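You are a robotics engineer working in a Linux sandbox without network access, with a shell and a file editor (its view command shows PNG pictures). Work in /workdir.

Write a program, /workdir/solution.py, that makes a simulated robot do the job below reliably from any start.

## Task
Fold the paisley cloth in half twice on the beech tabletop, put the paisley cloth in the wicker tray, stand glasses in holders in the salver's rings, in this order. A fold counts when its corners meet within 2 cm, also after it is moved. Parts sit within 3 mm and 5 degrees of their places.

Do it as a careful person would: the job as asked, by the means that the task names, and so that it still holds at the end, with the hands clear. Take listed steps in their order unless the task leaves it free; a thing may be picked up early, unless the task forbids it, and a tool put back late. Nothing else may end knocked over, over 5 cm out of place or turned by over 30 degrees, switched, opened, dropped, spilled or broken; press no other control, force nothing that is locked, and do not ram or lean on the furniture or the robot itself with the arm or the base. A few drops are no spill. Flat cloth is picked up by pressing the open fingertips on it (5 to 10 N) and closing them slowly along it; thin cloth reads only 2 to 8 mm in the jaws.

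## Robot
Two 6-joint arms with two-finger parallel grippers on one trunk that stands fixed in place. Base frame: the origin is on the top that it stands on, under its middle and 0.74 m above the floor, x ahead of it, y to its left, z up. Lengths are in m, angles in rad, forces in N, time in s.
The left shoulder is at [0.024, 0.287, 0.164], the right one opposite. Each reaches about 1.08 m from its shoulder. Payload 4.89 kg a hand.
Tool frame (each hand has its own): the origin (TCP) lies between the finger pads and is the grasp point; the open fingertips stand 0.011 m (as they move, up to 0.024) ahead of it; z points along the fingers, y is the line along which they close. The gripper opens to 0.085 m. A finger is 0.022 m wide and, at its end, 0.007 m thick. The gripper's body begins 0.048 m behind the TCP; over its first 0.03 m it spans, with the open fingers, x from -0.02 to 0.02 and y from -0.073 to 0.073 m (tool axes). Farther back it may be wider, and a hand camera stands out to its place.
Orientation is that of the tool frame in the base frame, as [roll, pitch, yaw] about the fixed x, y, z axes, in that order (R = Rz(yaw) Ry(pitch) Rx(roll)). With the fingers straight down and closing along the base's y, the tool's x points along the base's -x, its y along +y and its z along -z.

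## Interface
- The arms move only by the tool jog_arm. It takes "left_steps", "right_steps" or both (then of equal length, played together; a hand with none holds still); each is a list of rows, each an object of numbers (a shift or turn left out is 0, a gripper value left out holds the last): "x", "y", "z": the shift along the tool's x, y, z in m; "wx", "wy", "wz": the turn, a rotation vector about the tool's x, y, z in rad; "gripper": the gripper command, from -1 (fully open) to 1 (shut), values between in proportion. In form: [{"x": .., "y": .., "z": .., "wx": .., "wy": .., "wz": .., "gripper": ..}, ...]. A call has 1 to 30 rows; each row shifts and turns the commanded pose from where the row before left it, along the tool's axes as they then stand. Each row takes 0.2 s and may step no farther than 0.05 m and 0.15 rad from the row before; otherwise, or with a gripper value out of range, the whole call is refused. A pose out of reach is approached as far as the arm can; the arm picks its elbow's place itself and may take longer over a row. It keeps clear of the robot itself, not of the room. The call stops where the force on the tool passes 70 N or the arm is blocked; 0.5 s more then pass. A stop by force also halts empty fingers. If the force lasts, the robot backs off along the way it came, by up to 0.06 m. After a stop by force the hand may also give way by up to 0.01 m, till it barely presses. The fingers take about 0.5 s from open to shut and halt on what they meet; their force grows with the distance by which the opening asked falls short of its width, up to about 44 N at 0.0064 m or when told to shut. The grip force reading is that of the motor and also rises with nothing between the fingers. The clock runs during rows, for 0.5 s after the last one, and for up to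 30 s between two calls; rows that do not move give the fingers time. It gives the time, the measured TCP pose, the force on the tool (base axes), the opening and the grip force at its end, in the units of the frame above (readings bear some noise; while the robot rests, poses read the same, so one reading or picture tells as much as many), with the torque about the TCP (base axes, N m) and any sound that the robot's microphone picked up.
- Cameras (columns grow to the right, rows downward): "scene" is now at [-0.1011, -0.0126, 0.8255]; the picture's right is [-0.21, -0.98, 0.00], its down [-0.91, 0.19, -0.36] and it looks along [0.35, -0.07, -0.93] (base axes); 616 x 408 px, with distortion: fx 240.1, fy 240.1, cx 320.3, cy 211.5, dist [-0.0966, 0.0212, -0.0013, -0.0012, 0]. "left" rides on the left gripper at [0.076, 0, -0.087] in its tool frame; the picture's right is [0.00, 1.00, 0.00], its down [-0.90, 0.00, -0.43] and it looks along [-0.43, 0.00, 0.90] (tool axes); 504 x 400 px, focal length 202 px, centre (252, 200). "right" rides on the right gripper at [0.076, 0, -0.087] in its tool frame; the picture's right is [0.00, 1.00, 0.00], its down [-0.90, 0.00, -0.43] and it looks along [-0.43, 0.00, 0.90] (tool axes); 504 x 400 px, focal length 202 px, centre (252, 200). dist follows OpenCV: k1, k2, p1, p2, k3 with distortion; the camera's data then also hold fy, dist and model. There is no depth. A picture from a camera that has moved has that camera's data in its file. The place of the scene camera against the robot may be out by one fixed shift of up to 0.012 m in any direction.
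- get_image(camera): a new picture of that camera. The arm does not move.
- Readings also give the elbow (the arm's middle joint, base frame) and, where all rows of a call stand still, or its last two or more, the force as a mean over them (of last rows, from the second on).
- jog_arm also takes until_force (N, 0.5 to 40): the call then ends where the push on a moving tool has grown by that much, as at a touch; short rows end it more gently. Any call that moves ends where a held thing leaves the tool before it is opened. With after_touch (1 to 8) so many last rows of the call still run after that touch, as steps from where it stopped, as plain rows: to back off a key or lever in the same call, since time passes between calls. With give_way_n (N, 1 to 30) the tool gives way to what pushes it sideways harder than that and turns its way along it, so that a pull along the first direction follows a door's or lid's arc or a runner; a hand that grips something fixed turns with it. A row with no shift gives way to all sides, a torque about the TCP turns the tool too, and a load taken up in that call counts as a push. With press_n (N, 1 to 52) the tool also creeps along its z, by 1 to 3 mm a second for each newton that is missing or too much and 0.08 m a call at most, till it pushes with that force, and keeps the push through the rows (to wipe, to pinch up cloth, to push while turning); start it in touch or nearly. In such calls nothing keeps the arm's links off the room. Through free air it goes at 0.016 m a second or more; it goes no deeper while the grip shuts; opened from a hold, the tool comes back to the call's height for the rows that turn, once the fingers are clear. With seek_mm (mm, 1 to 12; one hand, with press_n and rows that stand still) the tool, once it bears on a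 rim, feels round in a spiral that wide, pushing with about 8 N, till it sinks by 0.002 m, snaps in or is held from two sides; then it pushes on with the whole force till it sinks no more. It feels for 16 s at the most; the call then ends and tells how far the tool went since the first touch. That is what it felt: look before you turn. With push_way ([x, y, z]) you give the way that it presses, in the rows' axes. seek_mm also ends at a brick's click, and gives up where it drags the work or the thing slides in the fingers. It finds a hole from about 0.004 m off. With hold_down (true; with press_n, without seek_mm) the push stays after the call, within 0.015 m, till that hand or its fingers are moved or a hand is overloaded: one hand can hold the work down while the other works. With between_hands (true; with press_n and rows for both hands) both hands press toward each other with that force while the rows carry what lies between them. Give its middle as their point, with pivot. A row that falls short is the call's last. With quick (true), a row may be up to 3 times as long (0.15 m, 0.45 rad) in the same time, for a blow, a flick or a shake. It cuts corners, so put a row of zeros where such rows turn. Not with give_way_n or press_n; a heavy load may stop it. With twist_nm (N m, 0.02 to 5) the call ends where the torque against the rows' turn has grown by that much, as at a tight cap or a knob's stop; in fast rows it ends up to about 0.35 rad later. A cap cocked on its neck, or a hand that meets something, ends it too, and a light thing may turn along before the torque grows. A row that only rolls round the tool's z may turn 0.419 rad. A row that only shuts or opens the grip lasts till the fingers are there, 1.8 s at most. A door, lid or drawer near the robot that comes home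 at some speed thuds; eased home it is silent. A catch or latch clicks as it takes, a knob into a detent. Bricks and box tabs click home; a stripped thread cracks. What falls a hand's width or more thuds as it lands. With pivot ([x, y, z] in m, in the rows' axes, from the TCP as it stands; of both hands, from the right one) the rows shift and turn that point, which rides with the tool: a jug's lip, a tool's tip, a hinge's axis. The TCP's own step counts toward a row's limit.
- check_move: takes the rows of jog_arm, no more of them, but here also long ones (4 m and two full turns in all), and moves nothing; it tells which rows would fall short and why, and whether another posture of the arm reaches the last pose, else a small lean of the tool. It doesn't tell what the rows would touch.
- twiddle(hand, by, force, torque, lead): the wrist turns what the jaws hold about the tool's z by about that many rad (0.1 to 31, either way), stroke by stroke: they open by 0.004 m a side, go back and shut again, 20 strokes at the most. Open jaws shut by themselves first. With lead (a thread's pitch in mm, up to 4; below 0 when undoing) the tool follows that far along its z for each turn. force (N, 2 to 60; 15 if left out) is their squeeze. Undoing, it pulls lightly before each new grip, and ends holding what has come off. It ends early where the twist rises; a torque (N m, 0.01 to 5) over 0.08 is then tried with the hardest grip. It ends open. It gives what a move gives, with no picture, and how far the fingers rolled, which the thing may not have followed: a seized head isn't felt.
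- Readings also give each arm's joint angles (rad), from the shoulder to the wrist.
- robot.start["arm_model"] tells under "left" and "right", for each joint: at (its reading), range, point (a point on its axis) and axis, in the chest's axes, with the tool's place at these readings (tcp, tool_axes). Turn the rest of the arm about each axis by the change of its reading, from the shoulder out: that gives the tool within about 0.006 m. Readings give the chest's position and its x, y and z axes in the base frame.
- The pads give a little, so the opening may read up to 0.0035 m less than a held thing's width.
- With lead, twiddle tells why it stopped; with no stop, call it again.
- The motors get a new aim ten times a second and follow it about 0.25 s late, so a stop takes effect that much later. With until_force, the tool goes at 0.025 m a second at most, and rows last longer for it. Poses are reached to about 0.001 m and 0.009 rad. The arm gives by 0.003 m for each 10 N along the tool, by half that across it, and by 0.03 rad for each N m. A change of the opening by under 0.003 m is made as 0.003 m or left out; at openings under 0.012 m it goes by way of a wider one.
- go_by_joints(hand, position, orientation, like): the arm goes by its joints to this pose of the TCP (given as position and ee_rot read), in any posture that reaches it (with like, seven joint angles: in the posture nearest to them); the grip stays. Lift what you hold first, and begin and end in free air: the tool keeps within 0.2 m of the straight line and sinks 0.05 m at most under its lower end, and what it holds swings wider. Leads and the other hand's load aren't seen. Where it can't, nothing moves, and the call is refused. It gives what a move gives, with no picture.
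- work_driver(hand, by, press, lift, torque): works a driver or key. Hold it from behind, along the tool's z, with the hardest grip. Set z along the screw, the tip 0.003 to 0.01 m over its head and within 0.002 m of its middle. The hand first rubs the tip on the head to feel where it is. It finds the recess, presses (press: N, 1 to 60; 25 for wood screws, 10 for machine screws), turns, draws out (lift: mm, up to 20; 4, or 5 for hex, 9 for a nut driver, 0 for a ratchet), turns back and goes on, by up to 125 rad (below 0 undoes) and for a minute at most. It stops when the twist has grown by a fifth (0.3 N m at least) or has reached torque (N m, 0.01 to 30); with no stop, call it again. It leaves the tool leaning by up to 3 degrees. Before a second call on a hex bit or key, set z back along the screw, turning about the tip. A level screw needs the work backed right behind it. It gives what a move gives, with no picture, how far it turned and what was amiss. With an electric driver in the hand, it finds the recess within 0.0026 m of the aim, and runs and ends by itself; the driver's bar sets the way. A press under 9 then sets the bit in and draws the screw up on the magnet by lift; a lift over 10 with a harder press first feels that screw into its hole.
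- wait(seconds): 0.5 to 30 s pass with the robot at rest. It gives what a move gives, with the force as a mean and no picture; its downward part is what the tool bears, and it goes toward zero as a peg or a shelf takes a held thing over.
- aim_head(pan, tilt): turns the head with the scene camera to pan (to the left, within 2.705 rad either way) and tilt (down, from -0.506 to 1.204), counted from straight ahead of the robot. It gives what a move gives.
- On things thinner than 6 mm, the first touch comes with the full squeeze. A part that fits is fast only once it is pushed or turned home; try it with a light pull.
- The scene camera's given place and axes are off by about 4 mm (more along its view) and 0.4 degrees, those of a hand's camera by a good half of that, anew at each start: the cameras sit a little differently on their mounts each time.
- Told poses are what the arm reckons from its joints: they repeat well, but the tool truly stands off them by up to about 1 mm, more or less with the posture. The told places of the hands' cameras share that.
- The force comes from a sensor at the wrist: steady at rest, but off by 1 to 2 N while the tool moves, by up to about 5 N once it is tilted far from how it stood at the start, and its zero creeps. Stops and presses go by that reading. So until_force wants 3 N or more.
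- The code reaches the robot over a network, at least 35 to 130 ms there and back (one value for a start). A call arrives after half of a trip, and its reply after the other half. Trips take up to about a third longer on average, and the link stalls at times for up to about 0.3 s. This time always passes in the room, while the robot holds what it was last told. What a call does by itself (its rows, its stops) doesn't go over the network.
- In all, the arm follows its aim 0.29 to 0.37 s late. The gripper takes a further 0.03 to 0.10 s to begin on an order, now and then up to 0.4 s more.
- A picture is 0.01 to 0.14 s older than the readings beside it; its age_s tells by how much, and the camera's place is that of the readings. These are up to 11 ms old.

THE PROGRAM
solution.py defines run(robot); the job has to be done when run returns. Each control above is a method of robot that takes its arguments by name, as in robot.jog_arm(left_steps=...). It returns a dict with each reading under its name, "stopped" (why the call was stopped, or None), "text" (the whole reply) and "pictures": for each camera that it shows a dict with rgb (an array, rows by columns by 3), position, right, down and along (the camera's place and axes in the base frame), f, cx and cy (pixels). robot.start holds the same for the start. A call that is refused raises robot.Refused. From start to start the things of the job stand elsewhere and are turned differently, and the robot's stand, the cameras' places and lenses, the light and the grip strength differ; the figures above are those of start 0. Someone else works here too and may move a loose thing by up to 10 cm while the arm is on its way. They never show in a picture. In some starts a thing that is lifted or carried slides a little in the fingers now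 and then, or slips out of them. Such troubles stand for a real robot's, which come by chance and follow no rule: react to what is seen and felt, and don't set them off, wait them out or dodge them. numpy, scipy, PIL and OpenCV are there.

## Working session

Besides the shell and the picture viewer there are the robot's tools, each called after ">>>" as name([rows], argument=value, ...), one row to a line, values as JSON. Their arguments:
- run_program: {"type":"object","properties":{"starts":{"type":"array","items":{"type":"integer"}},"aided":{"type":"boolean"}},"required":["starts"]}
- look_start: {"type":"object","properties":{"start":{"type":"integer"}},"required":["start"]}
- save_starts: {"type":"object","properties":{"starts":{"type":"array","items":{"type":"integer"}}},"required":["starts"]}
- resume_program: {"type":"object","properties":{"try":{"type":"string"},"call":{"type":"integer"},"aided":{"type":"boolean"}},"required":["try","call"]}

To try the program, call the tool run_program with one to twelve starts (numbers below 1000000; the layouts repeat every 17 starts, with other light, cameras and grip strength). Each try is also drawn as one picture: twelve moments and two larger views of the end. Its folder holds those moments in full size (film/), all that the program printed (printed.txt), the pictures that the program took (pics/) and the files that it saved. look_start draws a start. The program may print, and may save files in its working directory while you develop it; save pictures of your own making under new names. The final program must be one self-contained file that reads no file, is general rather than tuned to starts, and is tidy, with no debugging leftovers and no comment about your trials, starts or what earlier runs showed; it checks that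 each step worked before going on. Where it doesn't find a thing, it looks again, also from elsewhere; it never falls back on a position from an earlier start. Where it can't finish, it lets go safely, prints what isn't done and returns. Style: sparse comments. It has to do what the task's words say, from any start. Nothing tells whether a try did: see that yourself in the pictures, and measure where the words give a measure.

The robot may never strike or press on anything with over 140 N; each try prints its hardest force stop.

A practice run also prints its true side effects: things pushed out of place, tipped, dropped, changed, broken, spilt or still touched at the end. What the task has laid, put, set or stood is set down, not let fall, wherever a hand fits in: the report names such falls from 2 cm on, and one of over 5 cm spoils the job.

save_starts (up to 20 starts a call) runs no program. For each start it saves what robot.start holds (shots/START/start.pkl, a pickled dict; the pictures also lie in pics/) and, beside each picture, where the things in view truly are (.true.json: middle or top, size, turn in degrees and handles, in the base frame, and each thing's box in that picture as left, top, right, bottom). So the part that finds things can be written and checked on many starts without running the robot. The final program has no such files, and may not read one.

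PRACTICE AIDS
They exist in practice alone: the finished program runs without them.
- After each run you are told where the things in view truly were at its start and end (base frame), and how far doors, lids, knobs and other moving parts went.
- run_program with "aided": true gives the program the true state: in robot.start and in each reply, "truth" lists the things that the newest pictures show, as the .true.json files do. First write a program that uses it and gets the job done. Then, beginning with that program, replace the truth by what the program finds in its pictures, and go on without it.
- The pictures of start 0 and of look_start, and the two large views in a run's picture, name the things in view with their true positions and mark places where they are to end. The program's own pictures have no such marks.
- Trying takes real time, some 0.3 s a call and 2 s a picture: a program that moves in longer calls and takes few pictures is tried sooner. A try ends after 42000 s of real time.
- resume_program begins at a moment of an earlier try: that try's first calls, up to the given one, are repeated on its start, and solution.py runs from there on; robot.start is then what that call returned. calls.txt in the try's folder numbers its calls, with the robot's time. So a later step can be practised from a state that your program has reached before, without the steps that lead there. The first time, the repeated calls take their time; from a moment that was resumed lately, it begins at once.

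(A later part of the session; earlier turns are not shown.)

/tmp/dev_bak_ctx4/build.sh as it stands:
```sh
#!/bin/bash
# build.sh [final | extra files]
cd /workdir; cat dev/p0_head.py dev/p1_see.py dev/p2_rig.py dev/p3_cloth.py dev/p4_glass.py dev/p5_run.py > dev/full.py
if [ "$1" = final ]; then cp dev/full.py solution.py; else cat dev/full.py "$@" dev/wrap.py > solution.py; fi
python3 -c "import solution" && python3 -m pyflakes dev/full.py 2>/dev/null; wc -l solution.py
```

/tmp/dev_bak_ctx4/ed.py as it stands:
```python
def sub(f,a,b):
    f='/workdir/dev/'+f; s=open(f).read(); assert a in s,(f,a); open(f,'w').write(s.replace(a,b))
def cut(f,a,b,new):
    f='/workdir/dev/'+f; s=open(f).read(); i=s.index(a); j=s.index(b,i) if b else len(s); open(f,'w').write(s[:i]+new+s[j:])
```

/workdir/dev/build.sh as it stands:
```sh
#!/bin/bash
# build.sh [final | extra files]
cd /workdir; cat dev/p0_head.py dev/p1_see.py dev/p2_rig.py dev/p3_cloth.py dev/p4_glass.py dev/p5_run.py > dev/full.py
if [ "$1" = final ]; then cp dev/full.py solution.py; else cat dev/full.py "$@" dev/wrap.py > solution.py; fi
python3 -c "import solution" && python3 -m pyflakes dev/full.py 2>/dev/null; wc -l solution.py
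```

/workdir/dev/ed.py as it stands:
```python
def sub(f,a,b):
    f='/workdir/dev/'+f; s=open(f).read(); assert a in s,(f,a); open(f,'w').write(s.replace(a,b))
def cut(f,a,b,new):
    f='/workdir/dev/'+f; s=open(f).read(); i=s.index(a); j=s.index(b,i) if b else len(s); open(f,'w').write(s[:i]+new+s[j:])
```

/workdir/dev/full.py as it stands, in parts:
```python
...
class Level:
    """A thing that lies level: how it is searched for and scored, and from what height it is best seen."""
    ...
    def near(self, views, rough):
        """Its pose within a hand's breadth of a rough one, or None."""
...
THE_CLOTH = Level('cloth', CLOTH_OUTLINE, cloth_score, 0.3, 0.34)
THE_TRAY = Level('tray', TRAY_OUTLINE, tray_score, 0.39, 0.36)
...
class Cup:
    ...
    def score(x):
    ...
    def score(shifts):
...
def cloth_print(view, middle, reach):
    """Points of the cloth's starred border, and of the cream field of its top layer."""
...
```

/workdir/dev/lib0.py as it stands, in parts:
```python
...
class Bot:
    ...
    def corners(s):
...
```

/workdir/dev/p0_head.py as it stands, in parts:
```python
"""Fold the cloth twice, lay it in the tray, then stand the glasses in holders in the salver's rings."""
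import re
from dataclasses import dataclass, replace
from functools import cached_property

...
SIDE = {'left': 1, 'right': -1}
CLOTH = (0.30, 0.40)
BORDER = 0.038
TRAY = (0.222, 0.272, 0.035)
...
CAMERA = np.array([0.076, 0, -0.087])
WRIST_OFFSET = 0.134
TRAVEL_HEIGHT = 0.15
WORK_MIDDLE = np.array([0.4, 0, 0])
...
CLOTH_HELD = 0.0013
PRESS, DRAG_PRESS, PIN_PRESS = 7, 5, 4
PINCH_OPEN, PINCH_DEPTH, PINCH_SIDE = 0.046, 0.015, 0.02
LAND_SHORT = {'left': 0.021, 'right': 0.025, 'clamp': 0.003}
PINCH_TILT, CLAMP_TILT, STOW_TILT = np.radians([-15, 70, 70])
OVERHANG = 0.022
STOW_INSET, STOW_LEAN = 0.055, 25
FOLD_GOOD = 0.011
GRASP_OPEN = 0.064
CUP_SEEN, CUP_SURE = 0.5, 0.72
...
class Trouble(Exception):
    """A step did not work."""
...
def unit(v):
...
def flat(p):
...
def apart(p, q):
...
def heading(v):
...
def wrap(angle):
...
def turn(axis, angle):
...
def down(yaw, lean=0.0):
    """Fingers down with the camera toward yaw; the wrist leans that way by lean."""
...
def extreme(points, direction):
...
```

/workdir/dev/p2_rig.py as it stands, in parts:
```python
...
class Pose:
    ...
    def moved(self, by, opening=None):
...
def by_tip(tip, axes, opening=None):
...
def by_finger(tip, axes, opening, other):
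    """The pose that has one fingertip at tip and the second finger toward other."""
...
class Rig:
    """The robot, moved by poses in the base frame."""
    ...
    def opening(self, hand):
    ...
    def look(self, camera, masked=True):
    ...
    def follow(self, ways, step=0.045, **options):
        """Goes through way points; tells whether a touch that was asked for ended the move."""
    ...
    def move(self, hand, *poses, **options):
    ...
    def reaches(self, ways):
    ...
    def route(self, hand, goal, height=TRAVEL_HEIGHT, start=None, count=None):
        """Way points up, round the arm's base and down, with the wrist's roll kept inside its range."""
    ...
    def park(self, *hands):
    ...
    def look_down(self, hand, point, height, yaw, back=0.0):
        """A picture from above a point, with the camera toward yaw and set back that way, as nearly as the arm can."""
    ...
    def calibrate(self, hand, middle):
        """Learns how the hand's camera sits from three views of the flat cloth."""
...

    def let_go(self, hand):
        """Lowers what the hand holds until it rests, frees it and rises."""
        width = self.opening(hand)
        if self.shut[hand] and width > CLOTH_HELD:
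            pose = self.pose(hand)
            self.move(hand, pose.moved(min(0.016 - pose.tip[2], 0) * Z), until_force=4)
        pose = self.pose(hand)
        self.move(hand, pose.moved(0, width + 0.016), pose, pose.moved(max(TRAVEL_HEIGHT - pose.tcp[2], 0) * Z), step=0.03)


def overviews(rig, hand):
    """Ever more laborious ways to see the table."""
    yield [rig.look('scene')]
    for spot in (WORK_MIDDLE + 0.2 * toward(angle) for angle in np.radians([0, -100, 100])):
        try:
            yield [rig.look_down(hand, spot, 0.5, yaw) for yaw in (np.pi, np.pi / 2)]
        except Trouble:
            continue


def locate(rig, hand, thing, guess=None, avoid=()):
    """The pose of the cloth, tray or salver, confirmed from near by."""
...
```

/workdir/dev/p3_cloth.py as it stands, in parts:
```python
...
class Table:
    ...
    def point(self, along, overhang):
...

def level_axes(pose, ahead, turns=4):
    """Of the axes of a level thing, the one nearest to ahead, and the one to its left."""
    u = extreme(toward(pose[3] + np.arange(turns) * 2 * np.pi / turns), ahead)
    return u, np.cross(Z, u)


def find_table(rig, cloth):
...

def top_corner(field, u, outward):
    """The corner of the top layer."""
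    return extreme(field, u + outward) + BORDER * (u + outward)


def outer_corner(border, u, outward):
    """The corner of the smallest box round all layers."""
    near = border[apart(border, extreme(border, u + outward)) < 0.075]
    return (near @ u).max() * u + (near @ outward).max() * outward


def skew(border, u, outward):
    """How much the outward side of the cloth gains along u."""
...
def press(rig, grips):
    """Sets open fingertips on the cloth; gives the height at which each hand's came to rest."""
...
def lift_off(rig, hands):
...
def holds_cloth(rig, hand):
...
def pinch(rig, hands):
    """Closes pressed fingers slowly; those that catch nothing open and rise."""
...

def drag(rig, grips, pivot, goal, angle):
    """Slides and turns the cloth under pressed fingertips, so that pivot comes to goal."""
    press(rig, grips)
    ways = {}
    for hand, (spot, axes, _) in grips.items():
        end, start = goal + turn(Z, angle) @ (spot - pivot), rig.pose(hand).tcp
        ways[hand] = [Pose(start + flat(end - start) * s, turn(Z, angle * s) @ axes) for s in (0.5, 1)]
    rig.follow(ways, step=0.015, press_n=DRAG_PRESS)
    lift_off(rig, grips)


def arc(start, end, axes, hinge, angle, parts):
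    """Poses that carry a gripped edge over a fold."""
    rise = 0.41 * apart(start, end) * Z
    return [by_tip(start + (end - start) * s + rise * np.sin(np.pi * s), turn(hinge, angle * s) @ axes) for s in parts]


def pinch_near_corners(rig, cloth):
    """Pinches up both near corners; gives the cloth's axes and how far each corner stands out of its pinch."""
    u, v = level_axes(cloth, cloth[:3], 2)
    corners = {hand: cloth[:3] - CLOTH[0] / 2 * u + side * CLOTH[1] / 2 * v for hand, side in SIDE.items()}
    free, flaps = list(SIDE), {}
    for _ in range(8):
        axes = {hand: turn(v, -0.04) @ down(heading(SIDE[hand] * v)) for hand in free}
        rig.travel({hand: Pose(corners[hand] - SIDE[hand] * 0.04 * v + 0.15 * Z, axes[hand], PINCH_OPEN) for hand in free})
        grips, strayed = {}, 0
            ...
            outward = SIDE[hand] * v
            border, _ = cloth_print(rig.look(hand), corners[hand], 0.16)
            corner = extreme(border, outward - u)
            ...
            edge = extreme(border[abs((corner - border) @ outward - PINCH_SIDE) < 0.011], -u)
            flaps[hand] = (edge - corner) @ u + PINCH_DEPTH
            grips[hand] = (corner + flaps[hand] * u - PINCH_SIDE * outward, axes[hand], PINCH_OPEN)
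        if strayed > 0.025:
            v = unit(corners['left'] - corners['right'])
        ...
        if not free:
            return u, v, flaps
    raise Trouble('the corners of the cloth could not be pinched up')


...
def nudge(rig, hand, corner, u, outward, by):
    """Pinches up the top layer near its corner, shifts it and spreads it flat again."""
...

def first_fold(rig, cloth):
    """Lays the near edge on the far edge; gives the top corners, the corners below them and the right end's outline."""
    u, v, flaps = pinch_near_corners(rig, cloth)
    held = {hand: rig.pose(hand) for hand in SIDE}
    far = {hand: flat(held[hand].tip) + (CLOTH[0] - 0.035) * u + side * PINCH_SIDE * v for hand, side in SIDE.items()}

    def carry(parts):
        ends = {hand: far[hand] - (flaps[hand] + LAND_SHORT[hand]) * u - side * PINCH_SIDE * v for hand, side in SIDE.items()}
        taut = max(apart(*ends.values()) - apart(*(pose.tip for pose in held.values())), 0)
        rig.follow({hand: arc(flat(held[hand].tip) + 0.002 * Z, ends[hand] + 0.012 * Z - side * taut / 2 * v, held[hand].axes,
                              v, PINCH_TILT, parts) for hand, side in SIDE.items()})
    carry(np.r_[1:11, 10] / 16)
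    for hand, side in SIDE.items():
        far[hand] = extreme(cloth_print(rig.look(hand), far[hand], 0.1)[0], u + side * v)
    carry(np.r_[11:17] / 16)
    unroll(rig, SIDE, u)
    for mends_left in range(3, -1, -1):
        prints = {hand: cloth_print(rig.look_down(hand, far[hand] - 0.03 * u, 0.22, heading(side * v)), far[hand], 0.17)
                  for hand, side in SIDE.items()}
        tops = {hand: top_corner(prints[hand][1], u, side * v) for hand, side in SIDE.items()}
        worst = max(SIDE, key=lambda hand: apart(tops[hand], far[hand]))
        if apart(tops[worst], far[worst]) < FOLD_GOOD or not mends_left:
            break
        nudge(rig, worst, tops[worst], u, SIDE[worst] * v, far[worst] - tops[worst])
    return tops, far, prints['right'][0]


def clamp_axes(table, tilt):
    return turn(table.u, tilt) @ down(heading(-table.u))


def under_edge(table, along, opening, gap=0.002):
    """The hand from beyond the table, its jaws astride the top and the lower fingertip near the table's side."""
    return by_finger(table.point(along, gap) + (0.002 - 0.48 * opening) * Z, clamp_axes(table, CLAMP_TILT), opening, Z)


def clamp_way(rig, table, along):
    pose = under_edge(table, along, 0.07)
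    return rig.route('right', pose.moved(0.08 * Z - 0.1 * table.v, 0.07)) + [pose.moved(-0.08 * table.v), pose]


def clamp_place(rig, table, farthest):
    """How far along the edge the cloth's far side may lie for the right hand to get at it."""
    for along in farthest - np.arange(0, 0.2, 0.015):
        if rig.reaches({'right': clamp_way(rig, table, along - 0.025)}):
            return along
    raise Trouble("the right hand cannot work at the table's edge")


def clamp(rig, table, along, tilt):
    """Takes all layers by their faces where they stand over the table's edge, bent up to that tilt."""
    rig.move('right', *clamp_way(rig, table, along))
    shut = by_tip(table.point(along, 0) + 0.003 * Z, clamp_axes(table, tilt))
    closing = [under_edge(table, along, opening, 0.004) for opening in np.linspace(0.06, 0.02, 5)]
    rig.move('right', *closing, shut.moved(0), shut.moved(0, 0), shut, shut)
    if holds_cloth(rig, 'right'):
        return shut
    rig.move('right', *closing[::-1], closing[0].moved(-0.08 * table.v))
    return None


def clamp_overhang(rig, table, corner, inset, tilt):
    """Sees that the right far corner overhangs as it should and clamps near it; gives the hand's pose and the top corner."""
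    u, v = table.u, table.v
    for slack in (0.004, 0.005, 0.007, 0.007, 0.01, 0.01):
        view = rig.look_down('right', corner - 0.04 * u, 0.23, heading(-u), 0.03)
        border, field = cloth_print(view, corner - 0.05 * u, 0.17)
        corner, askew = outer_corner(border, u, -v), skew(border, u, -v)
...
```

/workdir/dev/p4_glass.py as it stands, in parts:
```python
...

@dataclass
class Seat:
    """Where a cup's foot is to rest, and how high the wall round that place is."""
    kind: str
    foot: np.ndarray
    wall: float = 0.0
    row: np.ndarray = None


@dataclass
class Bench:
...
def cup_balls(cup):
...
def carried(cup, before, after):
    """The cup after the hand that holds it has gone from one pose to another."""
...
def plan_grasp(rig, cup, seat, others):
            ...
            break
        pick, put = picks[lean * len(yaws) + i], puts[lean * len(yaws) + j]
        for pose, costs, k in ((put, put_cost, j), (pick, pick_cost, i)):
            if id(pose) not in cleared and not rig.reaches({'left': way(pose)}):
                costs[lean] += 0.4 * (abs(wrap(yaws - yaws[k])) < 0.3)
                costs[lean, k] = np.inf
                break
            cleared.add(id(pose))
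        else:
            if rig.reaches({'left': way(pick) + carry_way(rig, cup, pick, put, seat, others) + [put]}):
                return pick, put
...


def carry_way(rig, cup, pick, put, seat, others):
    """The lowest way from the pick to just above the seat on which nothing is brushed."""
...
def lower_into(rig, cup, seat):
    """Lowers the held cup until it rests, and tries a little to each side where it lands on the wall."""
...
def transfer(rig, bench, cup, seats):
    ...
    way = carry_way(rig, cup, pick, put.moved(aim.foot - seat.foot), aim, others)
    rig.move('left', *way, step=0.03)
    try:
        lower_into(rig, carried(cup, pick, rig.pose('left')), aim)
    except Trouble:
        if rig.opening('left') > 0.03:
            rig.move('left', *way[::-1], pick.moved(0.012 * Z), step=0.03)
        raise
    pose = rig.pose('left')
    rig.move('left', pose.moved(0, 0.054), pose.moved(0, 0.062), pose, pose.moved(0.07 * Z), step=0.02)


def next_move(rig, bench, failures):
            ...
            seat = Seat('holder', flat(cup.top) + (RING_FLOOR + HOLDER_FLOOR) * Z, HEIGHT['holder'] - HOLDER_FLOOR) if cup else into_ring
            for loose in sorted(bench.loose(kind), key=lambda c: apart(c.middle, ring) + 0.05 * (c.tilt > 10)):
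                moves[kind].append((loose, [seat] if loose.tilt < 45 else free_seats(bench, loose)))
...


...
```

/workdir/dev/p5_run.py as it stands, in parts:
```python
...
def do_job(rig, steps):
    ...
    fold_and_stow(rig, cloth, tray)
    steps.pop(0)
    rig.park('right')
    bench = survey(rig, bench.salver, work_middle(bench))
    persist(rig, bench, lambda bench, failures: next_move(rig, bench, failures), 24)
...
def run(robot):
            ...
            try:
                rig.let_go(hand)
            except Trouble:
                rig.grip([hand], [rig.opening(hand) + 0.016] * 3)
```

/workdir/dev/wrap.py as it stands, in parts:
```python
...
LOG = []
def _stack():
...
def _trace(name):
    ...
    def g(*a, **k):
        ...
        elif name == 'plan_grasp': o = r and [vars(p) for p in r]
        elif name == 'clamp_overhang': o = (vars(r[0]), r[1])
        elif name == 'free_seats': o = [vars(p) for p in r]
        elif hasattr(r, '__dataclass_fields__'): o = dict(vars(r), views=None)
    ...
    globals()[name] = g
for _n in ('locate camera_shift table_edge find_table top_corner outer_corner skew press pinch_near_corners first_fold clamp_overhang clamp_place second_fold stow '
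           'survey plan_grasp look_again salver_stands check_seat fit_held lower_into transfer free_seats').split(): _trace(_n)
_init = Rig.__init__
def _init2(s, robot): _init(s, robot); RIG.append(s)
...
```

```bash
cd /workdir/dev; python3 - <<'E'
from ed import *
sub('p0_head.py',"""LAND_SHORT = {'left': 0.021, 'right': 0.025, 'clamp': 0.003}
PINCH_TILT, CLAMP_TILT, STOW_TILT = np.radians([-15, 70, 70])
OVERHANG = 0.022
STOW_INSET, STOW_LEAN = 0.055, 25
FOLD_GOOD = 0.011
""","""PLEAT, CLAMP_SHORT = 0.032, 0.004
PINCH_TILT, CLAMP_TILT = np.radians([-5, 70])
OVERHANG = 0.022
STOW_INSET = 0.06
LAY_DOWN = [(0.12, 0.245, 50), (0.12, 0.2, 50), (0.05, 0.135, 45), (-0.02, 0.07, 36), (-0.07, 0.02, 28)]
FOLD_GOOD, FOLD_BAD = 0.011, 0.028
""")
sub('p0_head.py',"WRIST_OFFSET = 0.134\n","WRIST_OFFSET, BASE_RADIUS = 0.134, 0.076\n")

# ---- cloth
sub('p3_cloth.py','''def level_axes(''','''@dataclass
class Strip:
    """The cloth after one fold: by hand its top corners, those below them and the border's widths; its right end's outline."""
    tops: dict
    bottoms: dict
    rims: dict
    outline: np.ndarray


def level_axes(''')
cut('p3_cloth.py','def top_corner','def outer_corner','''def top_corner(field, u, outward, rim):
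    """The corner of the top layer."""
    return extreme(field, u + outward) + rim @ [u, outward]


''')
cut('p3_cloth.py','def drag(','def arc(','''def drag(rig, grips, pivot, goal, angle):
    """Slides and turns the cloth under pressed fingertips, so that pivot comes to goal."""
    press(rig, grips)
    ways = {}
    for hand, (spot, axes, _) in grips.items():
        start = rig.pose(hand).tcp + pivot - spot
        ways[hand] = [Pose(start + slid * (goal - pivot) + spin @ (spot - pivot), spin @ axes)
                      for slid, spin in ((0.3, turn(Z, angle / 2)), (0.7, turn(Z, angle)), (1, turn(Z, angle)))]
    rig.follow(ways, step=0.015, press_n=DRAG_PRESS)
    lift_off(rig, grips)


''')
sub('p3_cloth.py',"gives the cloth's axes and how far each corner stands out of its pinch.","gives the cloth's axes and the widths of its border at each.")
sub('p3_cloth.py',"free, flaps = list(SIDE), {}","free, rims = list(SIDE), {}")
sub('p3_cloth.py',"border, _ = cloth_print(rig.look(hand), corners[hand], 0.16)","border, field = cloth_print(rig.look(hand), corners[hand], 0.16)")
sub('p3_cloth.py',"""            flaps[hand] = (edge - corner) @ u + PINCH_DEPTH
            grips[hand] = (corner + flaps[hand] * u - PINCH_SIDE * outward, axes[hand], PINCH_OPEN)
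""","""            grips[hand] = (corner + ((edge - corner) @ u + PINCH_DEPTH) * u - PINCH_SIDE * outward, axes[hand], PINCH_OPEN)
            rims[hand] = np.clip((corner - extreme(field, outward - u)) @ np.c_[-u, outward], BORDER - 0.01, BORDER + 0.01)
""")
sub('p3_cloth.py',"return u, v, flaps","return u, v, rims")
cut('p3_cloth.py','def first_fold','def clamp_axes','''def first_fold(rig, cloth):
    """Lays the near edge on the far edge."""
    u, v, rims = pinch_near_corners(rig, cloth)
    held = {hand: rig.pose(hand) for hand in SIDE}
    far = {hand: flat(held[hand].tip) + (CLOTH[0] - 0.035) * u + side * PINCH_SIDE * v for hand, side in SIDE.items()}

    def carry(parts):
        middle = (far['left'] + far['right']) / 2 - PLEAT * u + 0.002 * v + 0.012 * Z
        half = unit(far['left'] - far['right']) * apart(held['left'].tip, held['right'].tip) / 2
        rig.follow({hand: arc(flat(held[hand].tip) + 0.002 * Z, middle + side * half, held[hand].axes, v, PINCH_TILT, parts)
                    for hand, side in SIDE.items()})
    for parts in (np.r_[1:11, 10] / 16, np.r_[11:17, 16] / 16):
        carry(parts)
        for hand, side in SIDE.items():
            far[hand] = extreme(cloth_print(rig.look(hand), far[hand], 0.1)[0], u + side * v)
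    carry([1])
    unroll(rig, SIDE, u)
    for mends_left in range(3, -1, -1):
        prints = {hand: cloth_print(rig.look_down(hand, far[hand] - 0.03 * u, 0.22, heading(side * v)), far[hand], 0.17)
                  for hand, side in SIDE.items()}
        tops = {hand: top_corner(prints[hand][1], u, side * v, rims[hand]) for hand, side in SIDE.items()}
        worst = max(SIDE, key=lambda hand: apart(tops[hand], far[hand]))
        if apart(tops[worst], far[worst]) < (FOLD_GOOD if mends_left else FOLD_BAD):
            return Strip(tops, far, rims, prints['right'][0])
        if mends_left:
            nudge(rig, worst, tops[worst], u, SIDE[worst] * v, far[worst] - tops[worst])
    raise Trouble('the corners of the first fold do not meet')


''')
cut('p3_cloth.py','def clamp_axes',None,'''def clamp_axes(table, tilt):
    return turn(table.u, tilt) @ down(heading(-table.u))


def under_edge(table, along, opening):
    """The hand from beyond the table, its jaws astride the top and the lower fingertip near the table's side."""
    return by_finger(table.point(along, 0.005) + (0.002 - 0.48 * opening) * Z, clamp_axes(table, CLAMP_TILT), opening, Z)


def clamp_way(rig, table, along):
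    pose = under_edge(table, along, 0.07)
    return rig.route('right', pose.moved(0.08 * Z - 0.1 * table.v, 0.07)) + [pose.moved(-0.08 * table.v), pose]


def clamp_place(rig, table, farthest):
    """How far along the edge the cloth's far side may lie for the right hand to get at it."""
    for along in farthest - np.arange(0, 0.2, 0.015):
        if rig.reaches({'right': clamp_way(rig, table, along - 0.025)}):
            return along
    raise Trouble("the right hand cannot work at the table's edge")


def clamp(rig, table, along):
    """Takes all layers by their faces where they stand over the table's edge; the arm leads the faster fingers."""
    rig.move('right', *clamp_way(rig, table, along))
    stages = [under_edge(table, along, opening) for opening in (0.052, 0.035, 0.018)]
    stages.append(by_tip(table.point(along, 0) + 0.003 * Z, clamp_axes(table, CLAMP_TILT), 0))
    rig.move('right', *(pose for stage in stages for pose in (stage.moved(0), stage.moved(0), stage)), stages[-1], stages[-1])
    if holds_cloth(rig, 'right'):
        return stages[-1]
    rig.move('right', stages[-1].moved(0, 0.05), stages[-1], stages[-1].moved(-0.08 * table.v))
    return None


def clamp_overhang(rig, table, corner, inset):
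    """Sees that the right far corner overhangs as it should and clamps near it; gives the hand's pose and the top field."""
    u, v = table.u, table.v
    for slack in (0.004, 0.005, 0.007, 0.007, 0.01, 0.01):
        view = rig.look_down('right', corner - 0.04 * u, 0.23, heading(-u), 0.03)
        border, field = cloth_print(view, corner - 0.05 * u, 0.17)
        corner, askew = outer_corner(border, u, -v), skew(border, u, -v)
        goal = table.point(clamp_place(rig, table, corner @ u), OVERHANG)
        if apart(corner, goal) > slack:
            grip = (corner - 0.075 * u + 0.08 * v, down(heading(-v)), 0.06)
            drag(rig, {'right': grip}, corner, goal, askew * (abs(askew) > 0.06))
            corner = goal
            continue
        pose = clamp(rig, table, corner @ u - inset)
        if pose:
            return pose.moved(0), field
    raise Trouble("the cloth could not be clamped at the table's edge")


def second_fold(rig, table, strip):
    """Slides the strip's right end over the edge, clamps it and lays it on the left end; gives the packet's open corner."""
    u, v = table.u, table.v
    length = unit(strip.tops['left'] - strip.tops['right'])
    across, angle = np.cross(length, Z), wrap(heading(v) - heading(length))
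    gaps = {hand: turn(Z, angle) @ (strip.tops[hand] - strip.bottoms[hand]) for hand in SIDE}
    corner = outer_corner(strip.outline, across, -length)
    goal = table.point(clamp_place(rig, table, corner @ u - 0.05), OVERHANG)
    drag(rig, {hand: (strip.tops[hand] - 0.075 * across - side * 0.085 * length, down(heading(side * length)), 0.07)
               for hand, side in SIDE.items()}, corner, goal, angle)
    rig.park('left')
    pose, field = clamp_overhang(rig, table, goal, 0.047)
    corner = top_corner(field, u, -v, strip.rims['right']) - gaps['right'] / 2
    reach, target = flat(pose.tip) - corner, corner + CLOTH[1] * v

    def carry(parts):
        end = target + (reach @ u + 0.002) * u - (reach @ v + CLAMP_SHORT) * v + 0.017 * Z
        rig.move('right', *arc(pose.tip, end, pose.axes, u, -CLAMP_TILT - np.radians(28), parts))
    carry(np.r_[1:13, 12] / 18)
    field = cloth_print(rig.look('right'), target - 0.02 * (u + v), 0.1)[1]
    target = top_corner(field, u, v, strip.rims['left']) - gaps['left'] / 2
    carry(np.r_[13:19] / 18)
    pose = rig.pose('right')
    rig.move('right', pose.moved(0, 0.016), pose.moved(0.035 * v + 0.005 * Z), pose.moved(0.05 * v + 0.06 * Z), step=0.02)
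    view = rig.look_down('right', target - 0.04 * u, 0.23, heading(-u), 0.03)
    border, field = cloth_print(view, target - 0.06 * (u + v), 0.17)
    if apart(top_corner(field, u, v, strip.rims['right']), target) > FOLD_BAD:
        raise Trouble('the corners of the second fold do not meet')
    return outer_corner(border, u, v)


def lay_way(rig, tray, along):
    """Poses that trail the hanging packet into the tray over its left rim, leaning toward the arm's base where they must."""
    a, b = level_axes(tray, along)
    way = []
    for ahead, height, tilt in LAY_DOWN:
        tip = tray[:3] + (STOW_INSET - CLOTH[0] / 4 - 0.012) * a + ahead * b + height * Z
        out = unit(flat(tip) - rig.base['right'])
        for lean in np.arange(0, 0.5, 0.08):
            pose = by_tip(tip, turn(np.cross(out, Z), lean) @ turn(a, np.radians(tilt)) @ down(heading(-a)))
            if rig.reaches({'right': way + [pose.moved(0.012 * out)]}):
                break
        way.append(pose)
    return way


def stow(rig, table, corner, tray):
    """Turns the packet's open end over the edge, clamps it there and lays it in the tray while the left hand watches."""
    u, v = table.u, table.v
    half = np.array(CLOTH) / 4
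    middle = corner - half @ [u, v]
    goal = table.point(middle @ u - 0.02, OVERHANG - 0.012 - half[1])
    drag(rig, {'right': (middle, down(heading(-v)), 0.05)}, middle, goal, -np.pi)
    pose, _ = clamp_overhang(rig, table, goal + half @ [u, -v], CLOTH[0] / 2 - STOW_INSET)
    seen = THE_TRAY.near([rig.look_down('left', tray[:3] + 0.24 * v, 0.38, heading(-u), 0.06)], tray)
    tray = locate(rig, 'left', THE_TRAY, avoid=[goal]) if seen is None else seen
    rig.move('right', by_tip(pose.tip + 0.06 * Z, clamp_axes(table, np.radians(58))),
             by_tip(pose.tip + 0.24 * Z + 0.08 * v, clamp_axes(table, np.radians(50))), step=0.03)
    for _ in range(3):
        way = lay_way(rig, tray, u)
        rig.move('right', way[0], way[0], step=0.03)
        seen = THE_TRAY.near([rig.look('left')], tray)
        if seen is None or apart(seen[:3], tray[:3]) < 0.01:
            break
        tray = seen
    rig.move('right', *way[1:], step=0.02)
    pose, (a, b) = rig.pose('right'), level_axes(tray, u)
    rig.move('right', pose.moved(0, 0.022), pose.moved(0.006 * Z - 0.02 * b), pose.moved(0.05 * Z - 0.035 * b),
             pose.moved(0.12 * Z - 0.035 * b - 0.05 * a), step=0.02)
    rig.park('right')
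    view = rig.look_down('left', tray[:3], 0.33, heading(-a), 0.05)
    if (abs((cloth_print(view, tray[:3], 0.2)[0] - tray[:3]) @ np.c_[a, b]) > np.array(TRAY[:2]) / 2 + 0.01).any():
        raise Trouble('the cloth does not lie inside the tray')


def fold_and_stow(rig, cloth, tray):
    rig.calibrate('right', cloth[:3])
    table = find_table(rig, cloth)
    stow(rig, table, second_fold(rig, table, first_fold(rig, cloth)), tray)
''')
sub('p5_run.py',"""    steps.pop(0)
    rig.park('right')
""","""    steps.pop(0)
""")
cut('p5_run.py',"            try:\n                rig.let_go(hand)",None,"            rig.let_go(hand)\n")
cut('p2_rig.py',"    def let_go","def overviews",'''    def let_go(self, hand):
        """Lowers what the hand holds until it rests, frees it and rises, as far as each of these goes."""
        width = self.opening(hand)
        with suppress(Trouble):
            if self.shut[hand] and width > CLOTH_HELD:
                pose = self.pose(hand)
                self.move(hand, pose.moved(min(0.016 - pose.tip[2], 0) * Z), until_force=4)
        with suppress(Trouble):
            self.grip([hand], [width + 0.016] * 3)
            pose = self.pose(hand)
            self.move(hand, pose.moved(max(TRAVEL_HEIGHT - pose.tcp[2], 0) * Z), step=0.03)


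''')
sub('p0_head.py',"import re\n","import re\nfrom contextlib import suppress\n")

# ---- glass
sub('p4_glass.py',"""        pick, put = picks[lean * len(yaws) + i], puts[lean * len(yaws) + j]
        for pose""","""        pick, put = picks[lean * len(yaws) + i], puts[lean * len(yaws) + j]
        carry = carry_way(rig, cup, pick, put, seat, others) + [put]
        if min(apart(cup_balls(carried(cup, pick, pose))[:, :3], rig.base['right']).min() for pose in carry) < BASE_RADIUS + 0.008:
            pair_cost[abs(wrap(turned - turned[i, j])) < 0.05] += 0.5
            continue
        for pose""")
sub('p4_glass.py',"way(pick) + carry_way(rig, cup, pick, put, seat, others) + [put]","way(pick) + carry")
sub('p4_glass.py',"""    rig.move('left', *way, step=0.03)
    try:
        lower_into(rig, carried(cup, pick, rig.pose('left')), aim)
    except Trouble:
        if rig.opening('left') > 0.03:
            rig.move('left', *way[::-1], pick.moved(0.012 * Z), step=0.03)
        raise
""","""    try:
        rig.move('left', *way, step=0.03)
        lower_into(rig, carried(cup, pick, rig.pose('left')), aim)
    except Trouble:
        if rig.opening('left') > 0.03:
            reached = np.argmin([apart(pose.tcp, rig.pose('left').tcp) for pose in way])
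            rig.move('left', *way[:max(reached, 1)][::-1], pick.moved(0.012 * Z), step=0.03)
        raise
""")
sub('p4_glass.py',"key=lambda c: apart(c.middle, ring) + 0.05 * (c.tilt > 10)","key=lambda c: 0.05 * (c.tilt > 10) - apart(c.middle, rig.base['right'])")
sub('wrap.py',"        elif name == 'clamp_overhang': o = (vars(r[0]), r[1])\n","        elif name == 'clamp_overhang': o = vars(r[0])\n        elif name == 'lay_way': o = [vars(p) for p in r]\n")
sub('wrap.py',"second_fold stow '","second_fold stow lay_way '")
sub('wrap.py',"_init = Rig.__init__","""_near = Level.near
def _near2(s, views, rough):
    r = _near(s, views, rough)
    LOG.append(dict(k='ret', name='near', what=s.name, out=r, score=None if r is None else float(s.score(views, r[None])[0]), stack=_stack())); return r
Level.near = _near2
_init = Rig.__init__""")
E
cat > x3.py <<'E'

_key = {0:0.5408,1:0.5545,2:0.6435,3:0.6349,4:0.5612,5:0.5485,6:0.5448,7:0.558,8:0.537,9:0.555,10:0.5659,11:0.543,12:0.6051,13:0.5303,14:0.6206,15:0.5313,16:0.5606}
def which(rig): return min(_key, key=lambda k: abs(_key[k] - rig.robot.start['left_position'][0]))
_job, _unroll = do_job, unroll
FLOOR = [(0.085, 0.245, 50), (0.085, 0.19, 50), (0.04, 0.14, 45), (-0.02, 0.075, 36), (-0.07, 0.02, 28)]
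# inset, floor path, mis-landing (u, v)
VAR = {1: (.06, 0, (-.018, 0)), 3: (.06, 1, 0), 5: (.06, 0, 0), 6: (.075, 0, (.014, 0)), 7: (.06, 0, 0), 9: (.045, 0, 0),
       13: (.06, 0, 0), 14: (.075, 1, 0), 15: (.045, 1, 0), 16: (.06, 1, (0, .014))}
def unroll(rig, hands, ahead):
    off = VAR.get(which(rig), (0, 0, 0))[2]
    if off and not DONE:
        DONE.append(1)
        rig.follow({hand: [rig.pose(hand).moved((off[0] * ahead * (hand == 'left' or off[0] < 0)) + off[1] * np.cross(Z, ahead))] for hand in hands})
    _unroll(rig, hands, ahead)
DONE = []
def do_job(rig, steps):
    global STOW_INSET, LAY_DOWN
    k = which(rig)
    if k not in VAR: return _job(rig, steps)
    STOW_INSET = VAR[k][0]
    if VAR[k][1]: LAY_DOWN = FLOOR
    rig.park('left', 'right')
    cloth = locate(rig, 'left', THE_CLOTH)
    rig.calibrate('left', cloth[:3])
    tray = locate(rig, 'left', THE_TRAY, avoid=[cloth])
    rig.park('left')
    fold_and_stow(rig, cloth, tray)
E
./build.sh dev/x3.py; grep -n "avoid" p2_rig.py
```

```text
1547 solution.py
190:def locate(rig, hand, thing, guess=None, avoid=()):
197:            yield from [pose for pose in poses if all(apart(pose[:3], other[:3]) > 0.2 for other in avoid)][:2]
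```

```bash
cd /workdir/dev; python3 - <<'E'
from ed import *
sub('p3_cloth.py',"stages[-1].moved(0, 0.05), stages[-1], stages[-1].moved(-0.08 * table.v))","stages[-1].moved(0, 0.05), stages[-1].moved(0), stages[-1].moved(-0.08 * table.v))")
sub('p3_cloth.py',"""    seen = THE_TRAY.near([rig.look_down('left', tray[:3] + 0.24 * v, 0.38, heading(-u), 0.06)], tray)
    tray = locate(rig, 'left', THE_TRAY, avoid=[goal]) if seen is None else seen
""","""    for _ in range(2):
        seen = THE_TRAY.near([rig.look_down('left', tray[:3] + 0.24 * v, 0.38, heading(-u), 0.06)], tray)
        if seen is not None:
            tray = seen
            break
        tray = locate(rig, 'left', THE_TRAY, tray, avoid=[goal])
    else:
        rig.park('left')
""")
E
./build.sh dev/x3.py
```

```text
1553 solution.py
```

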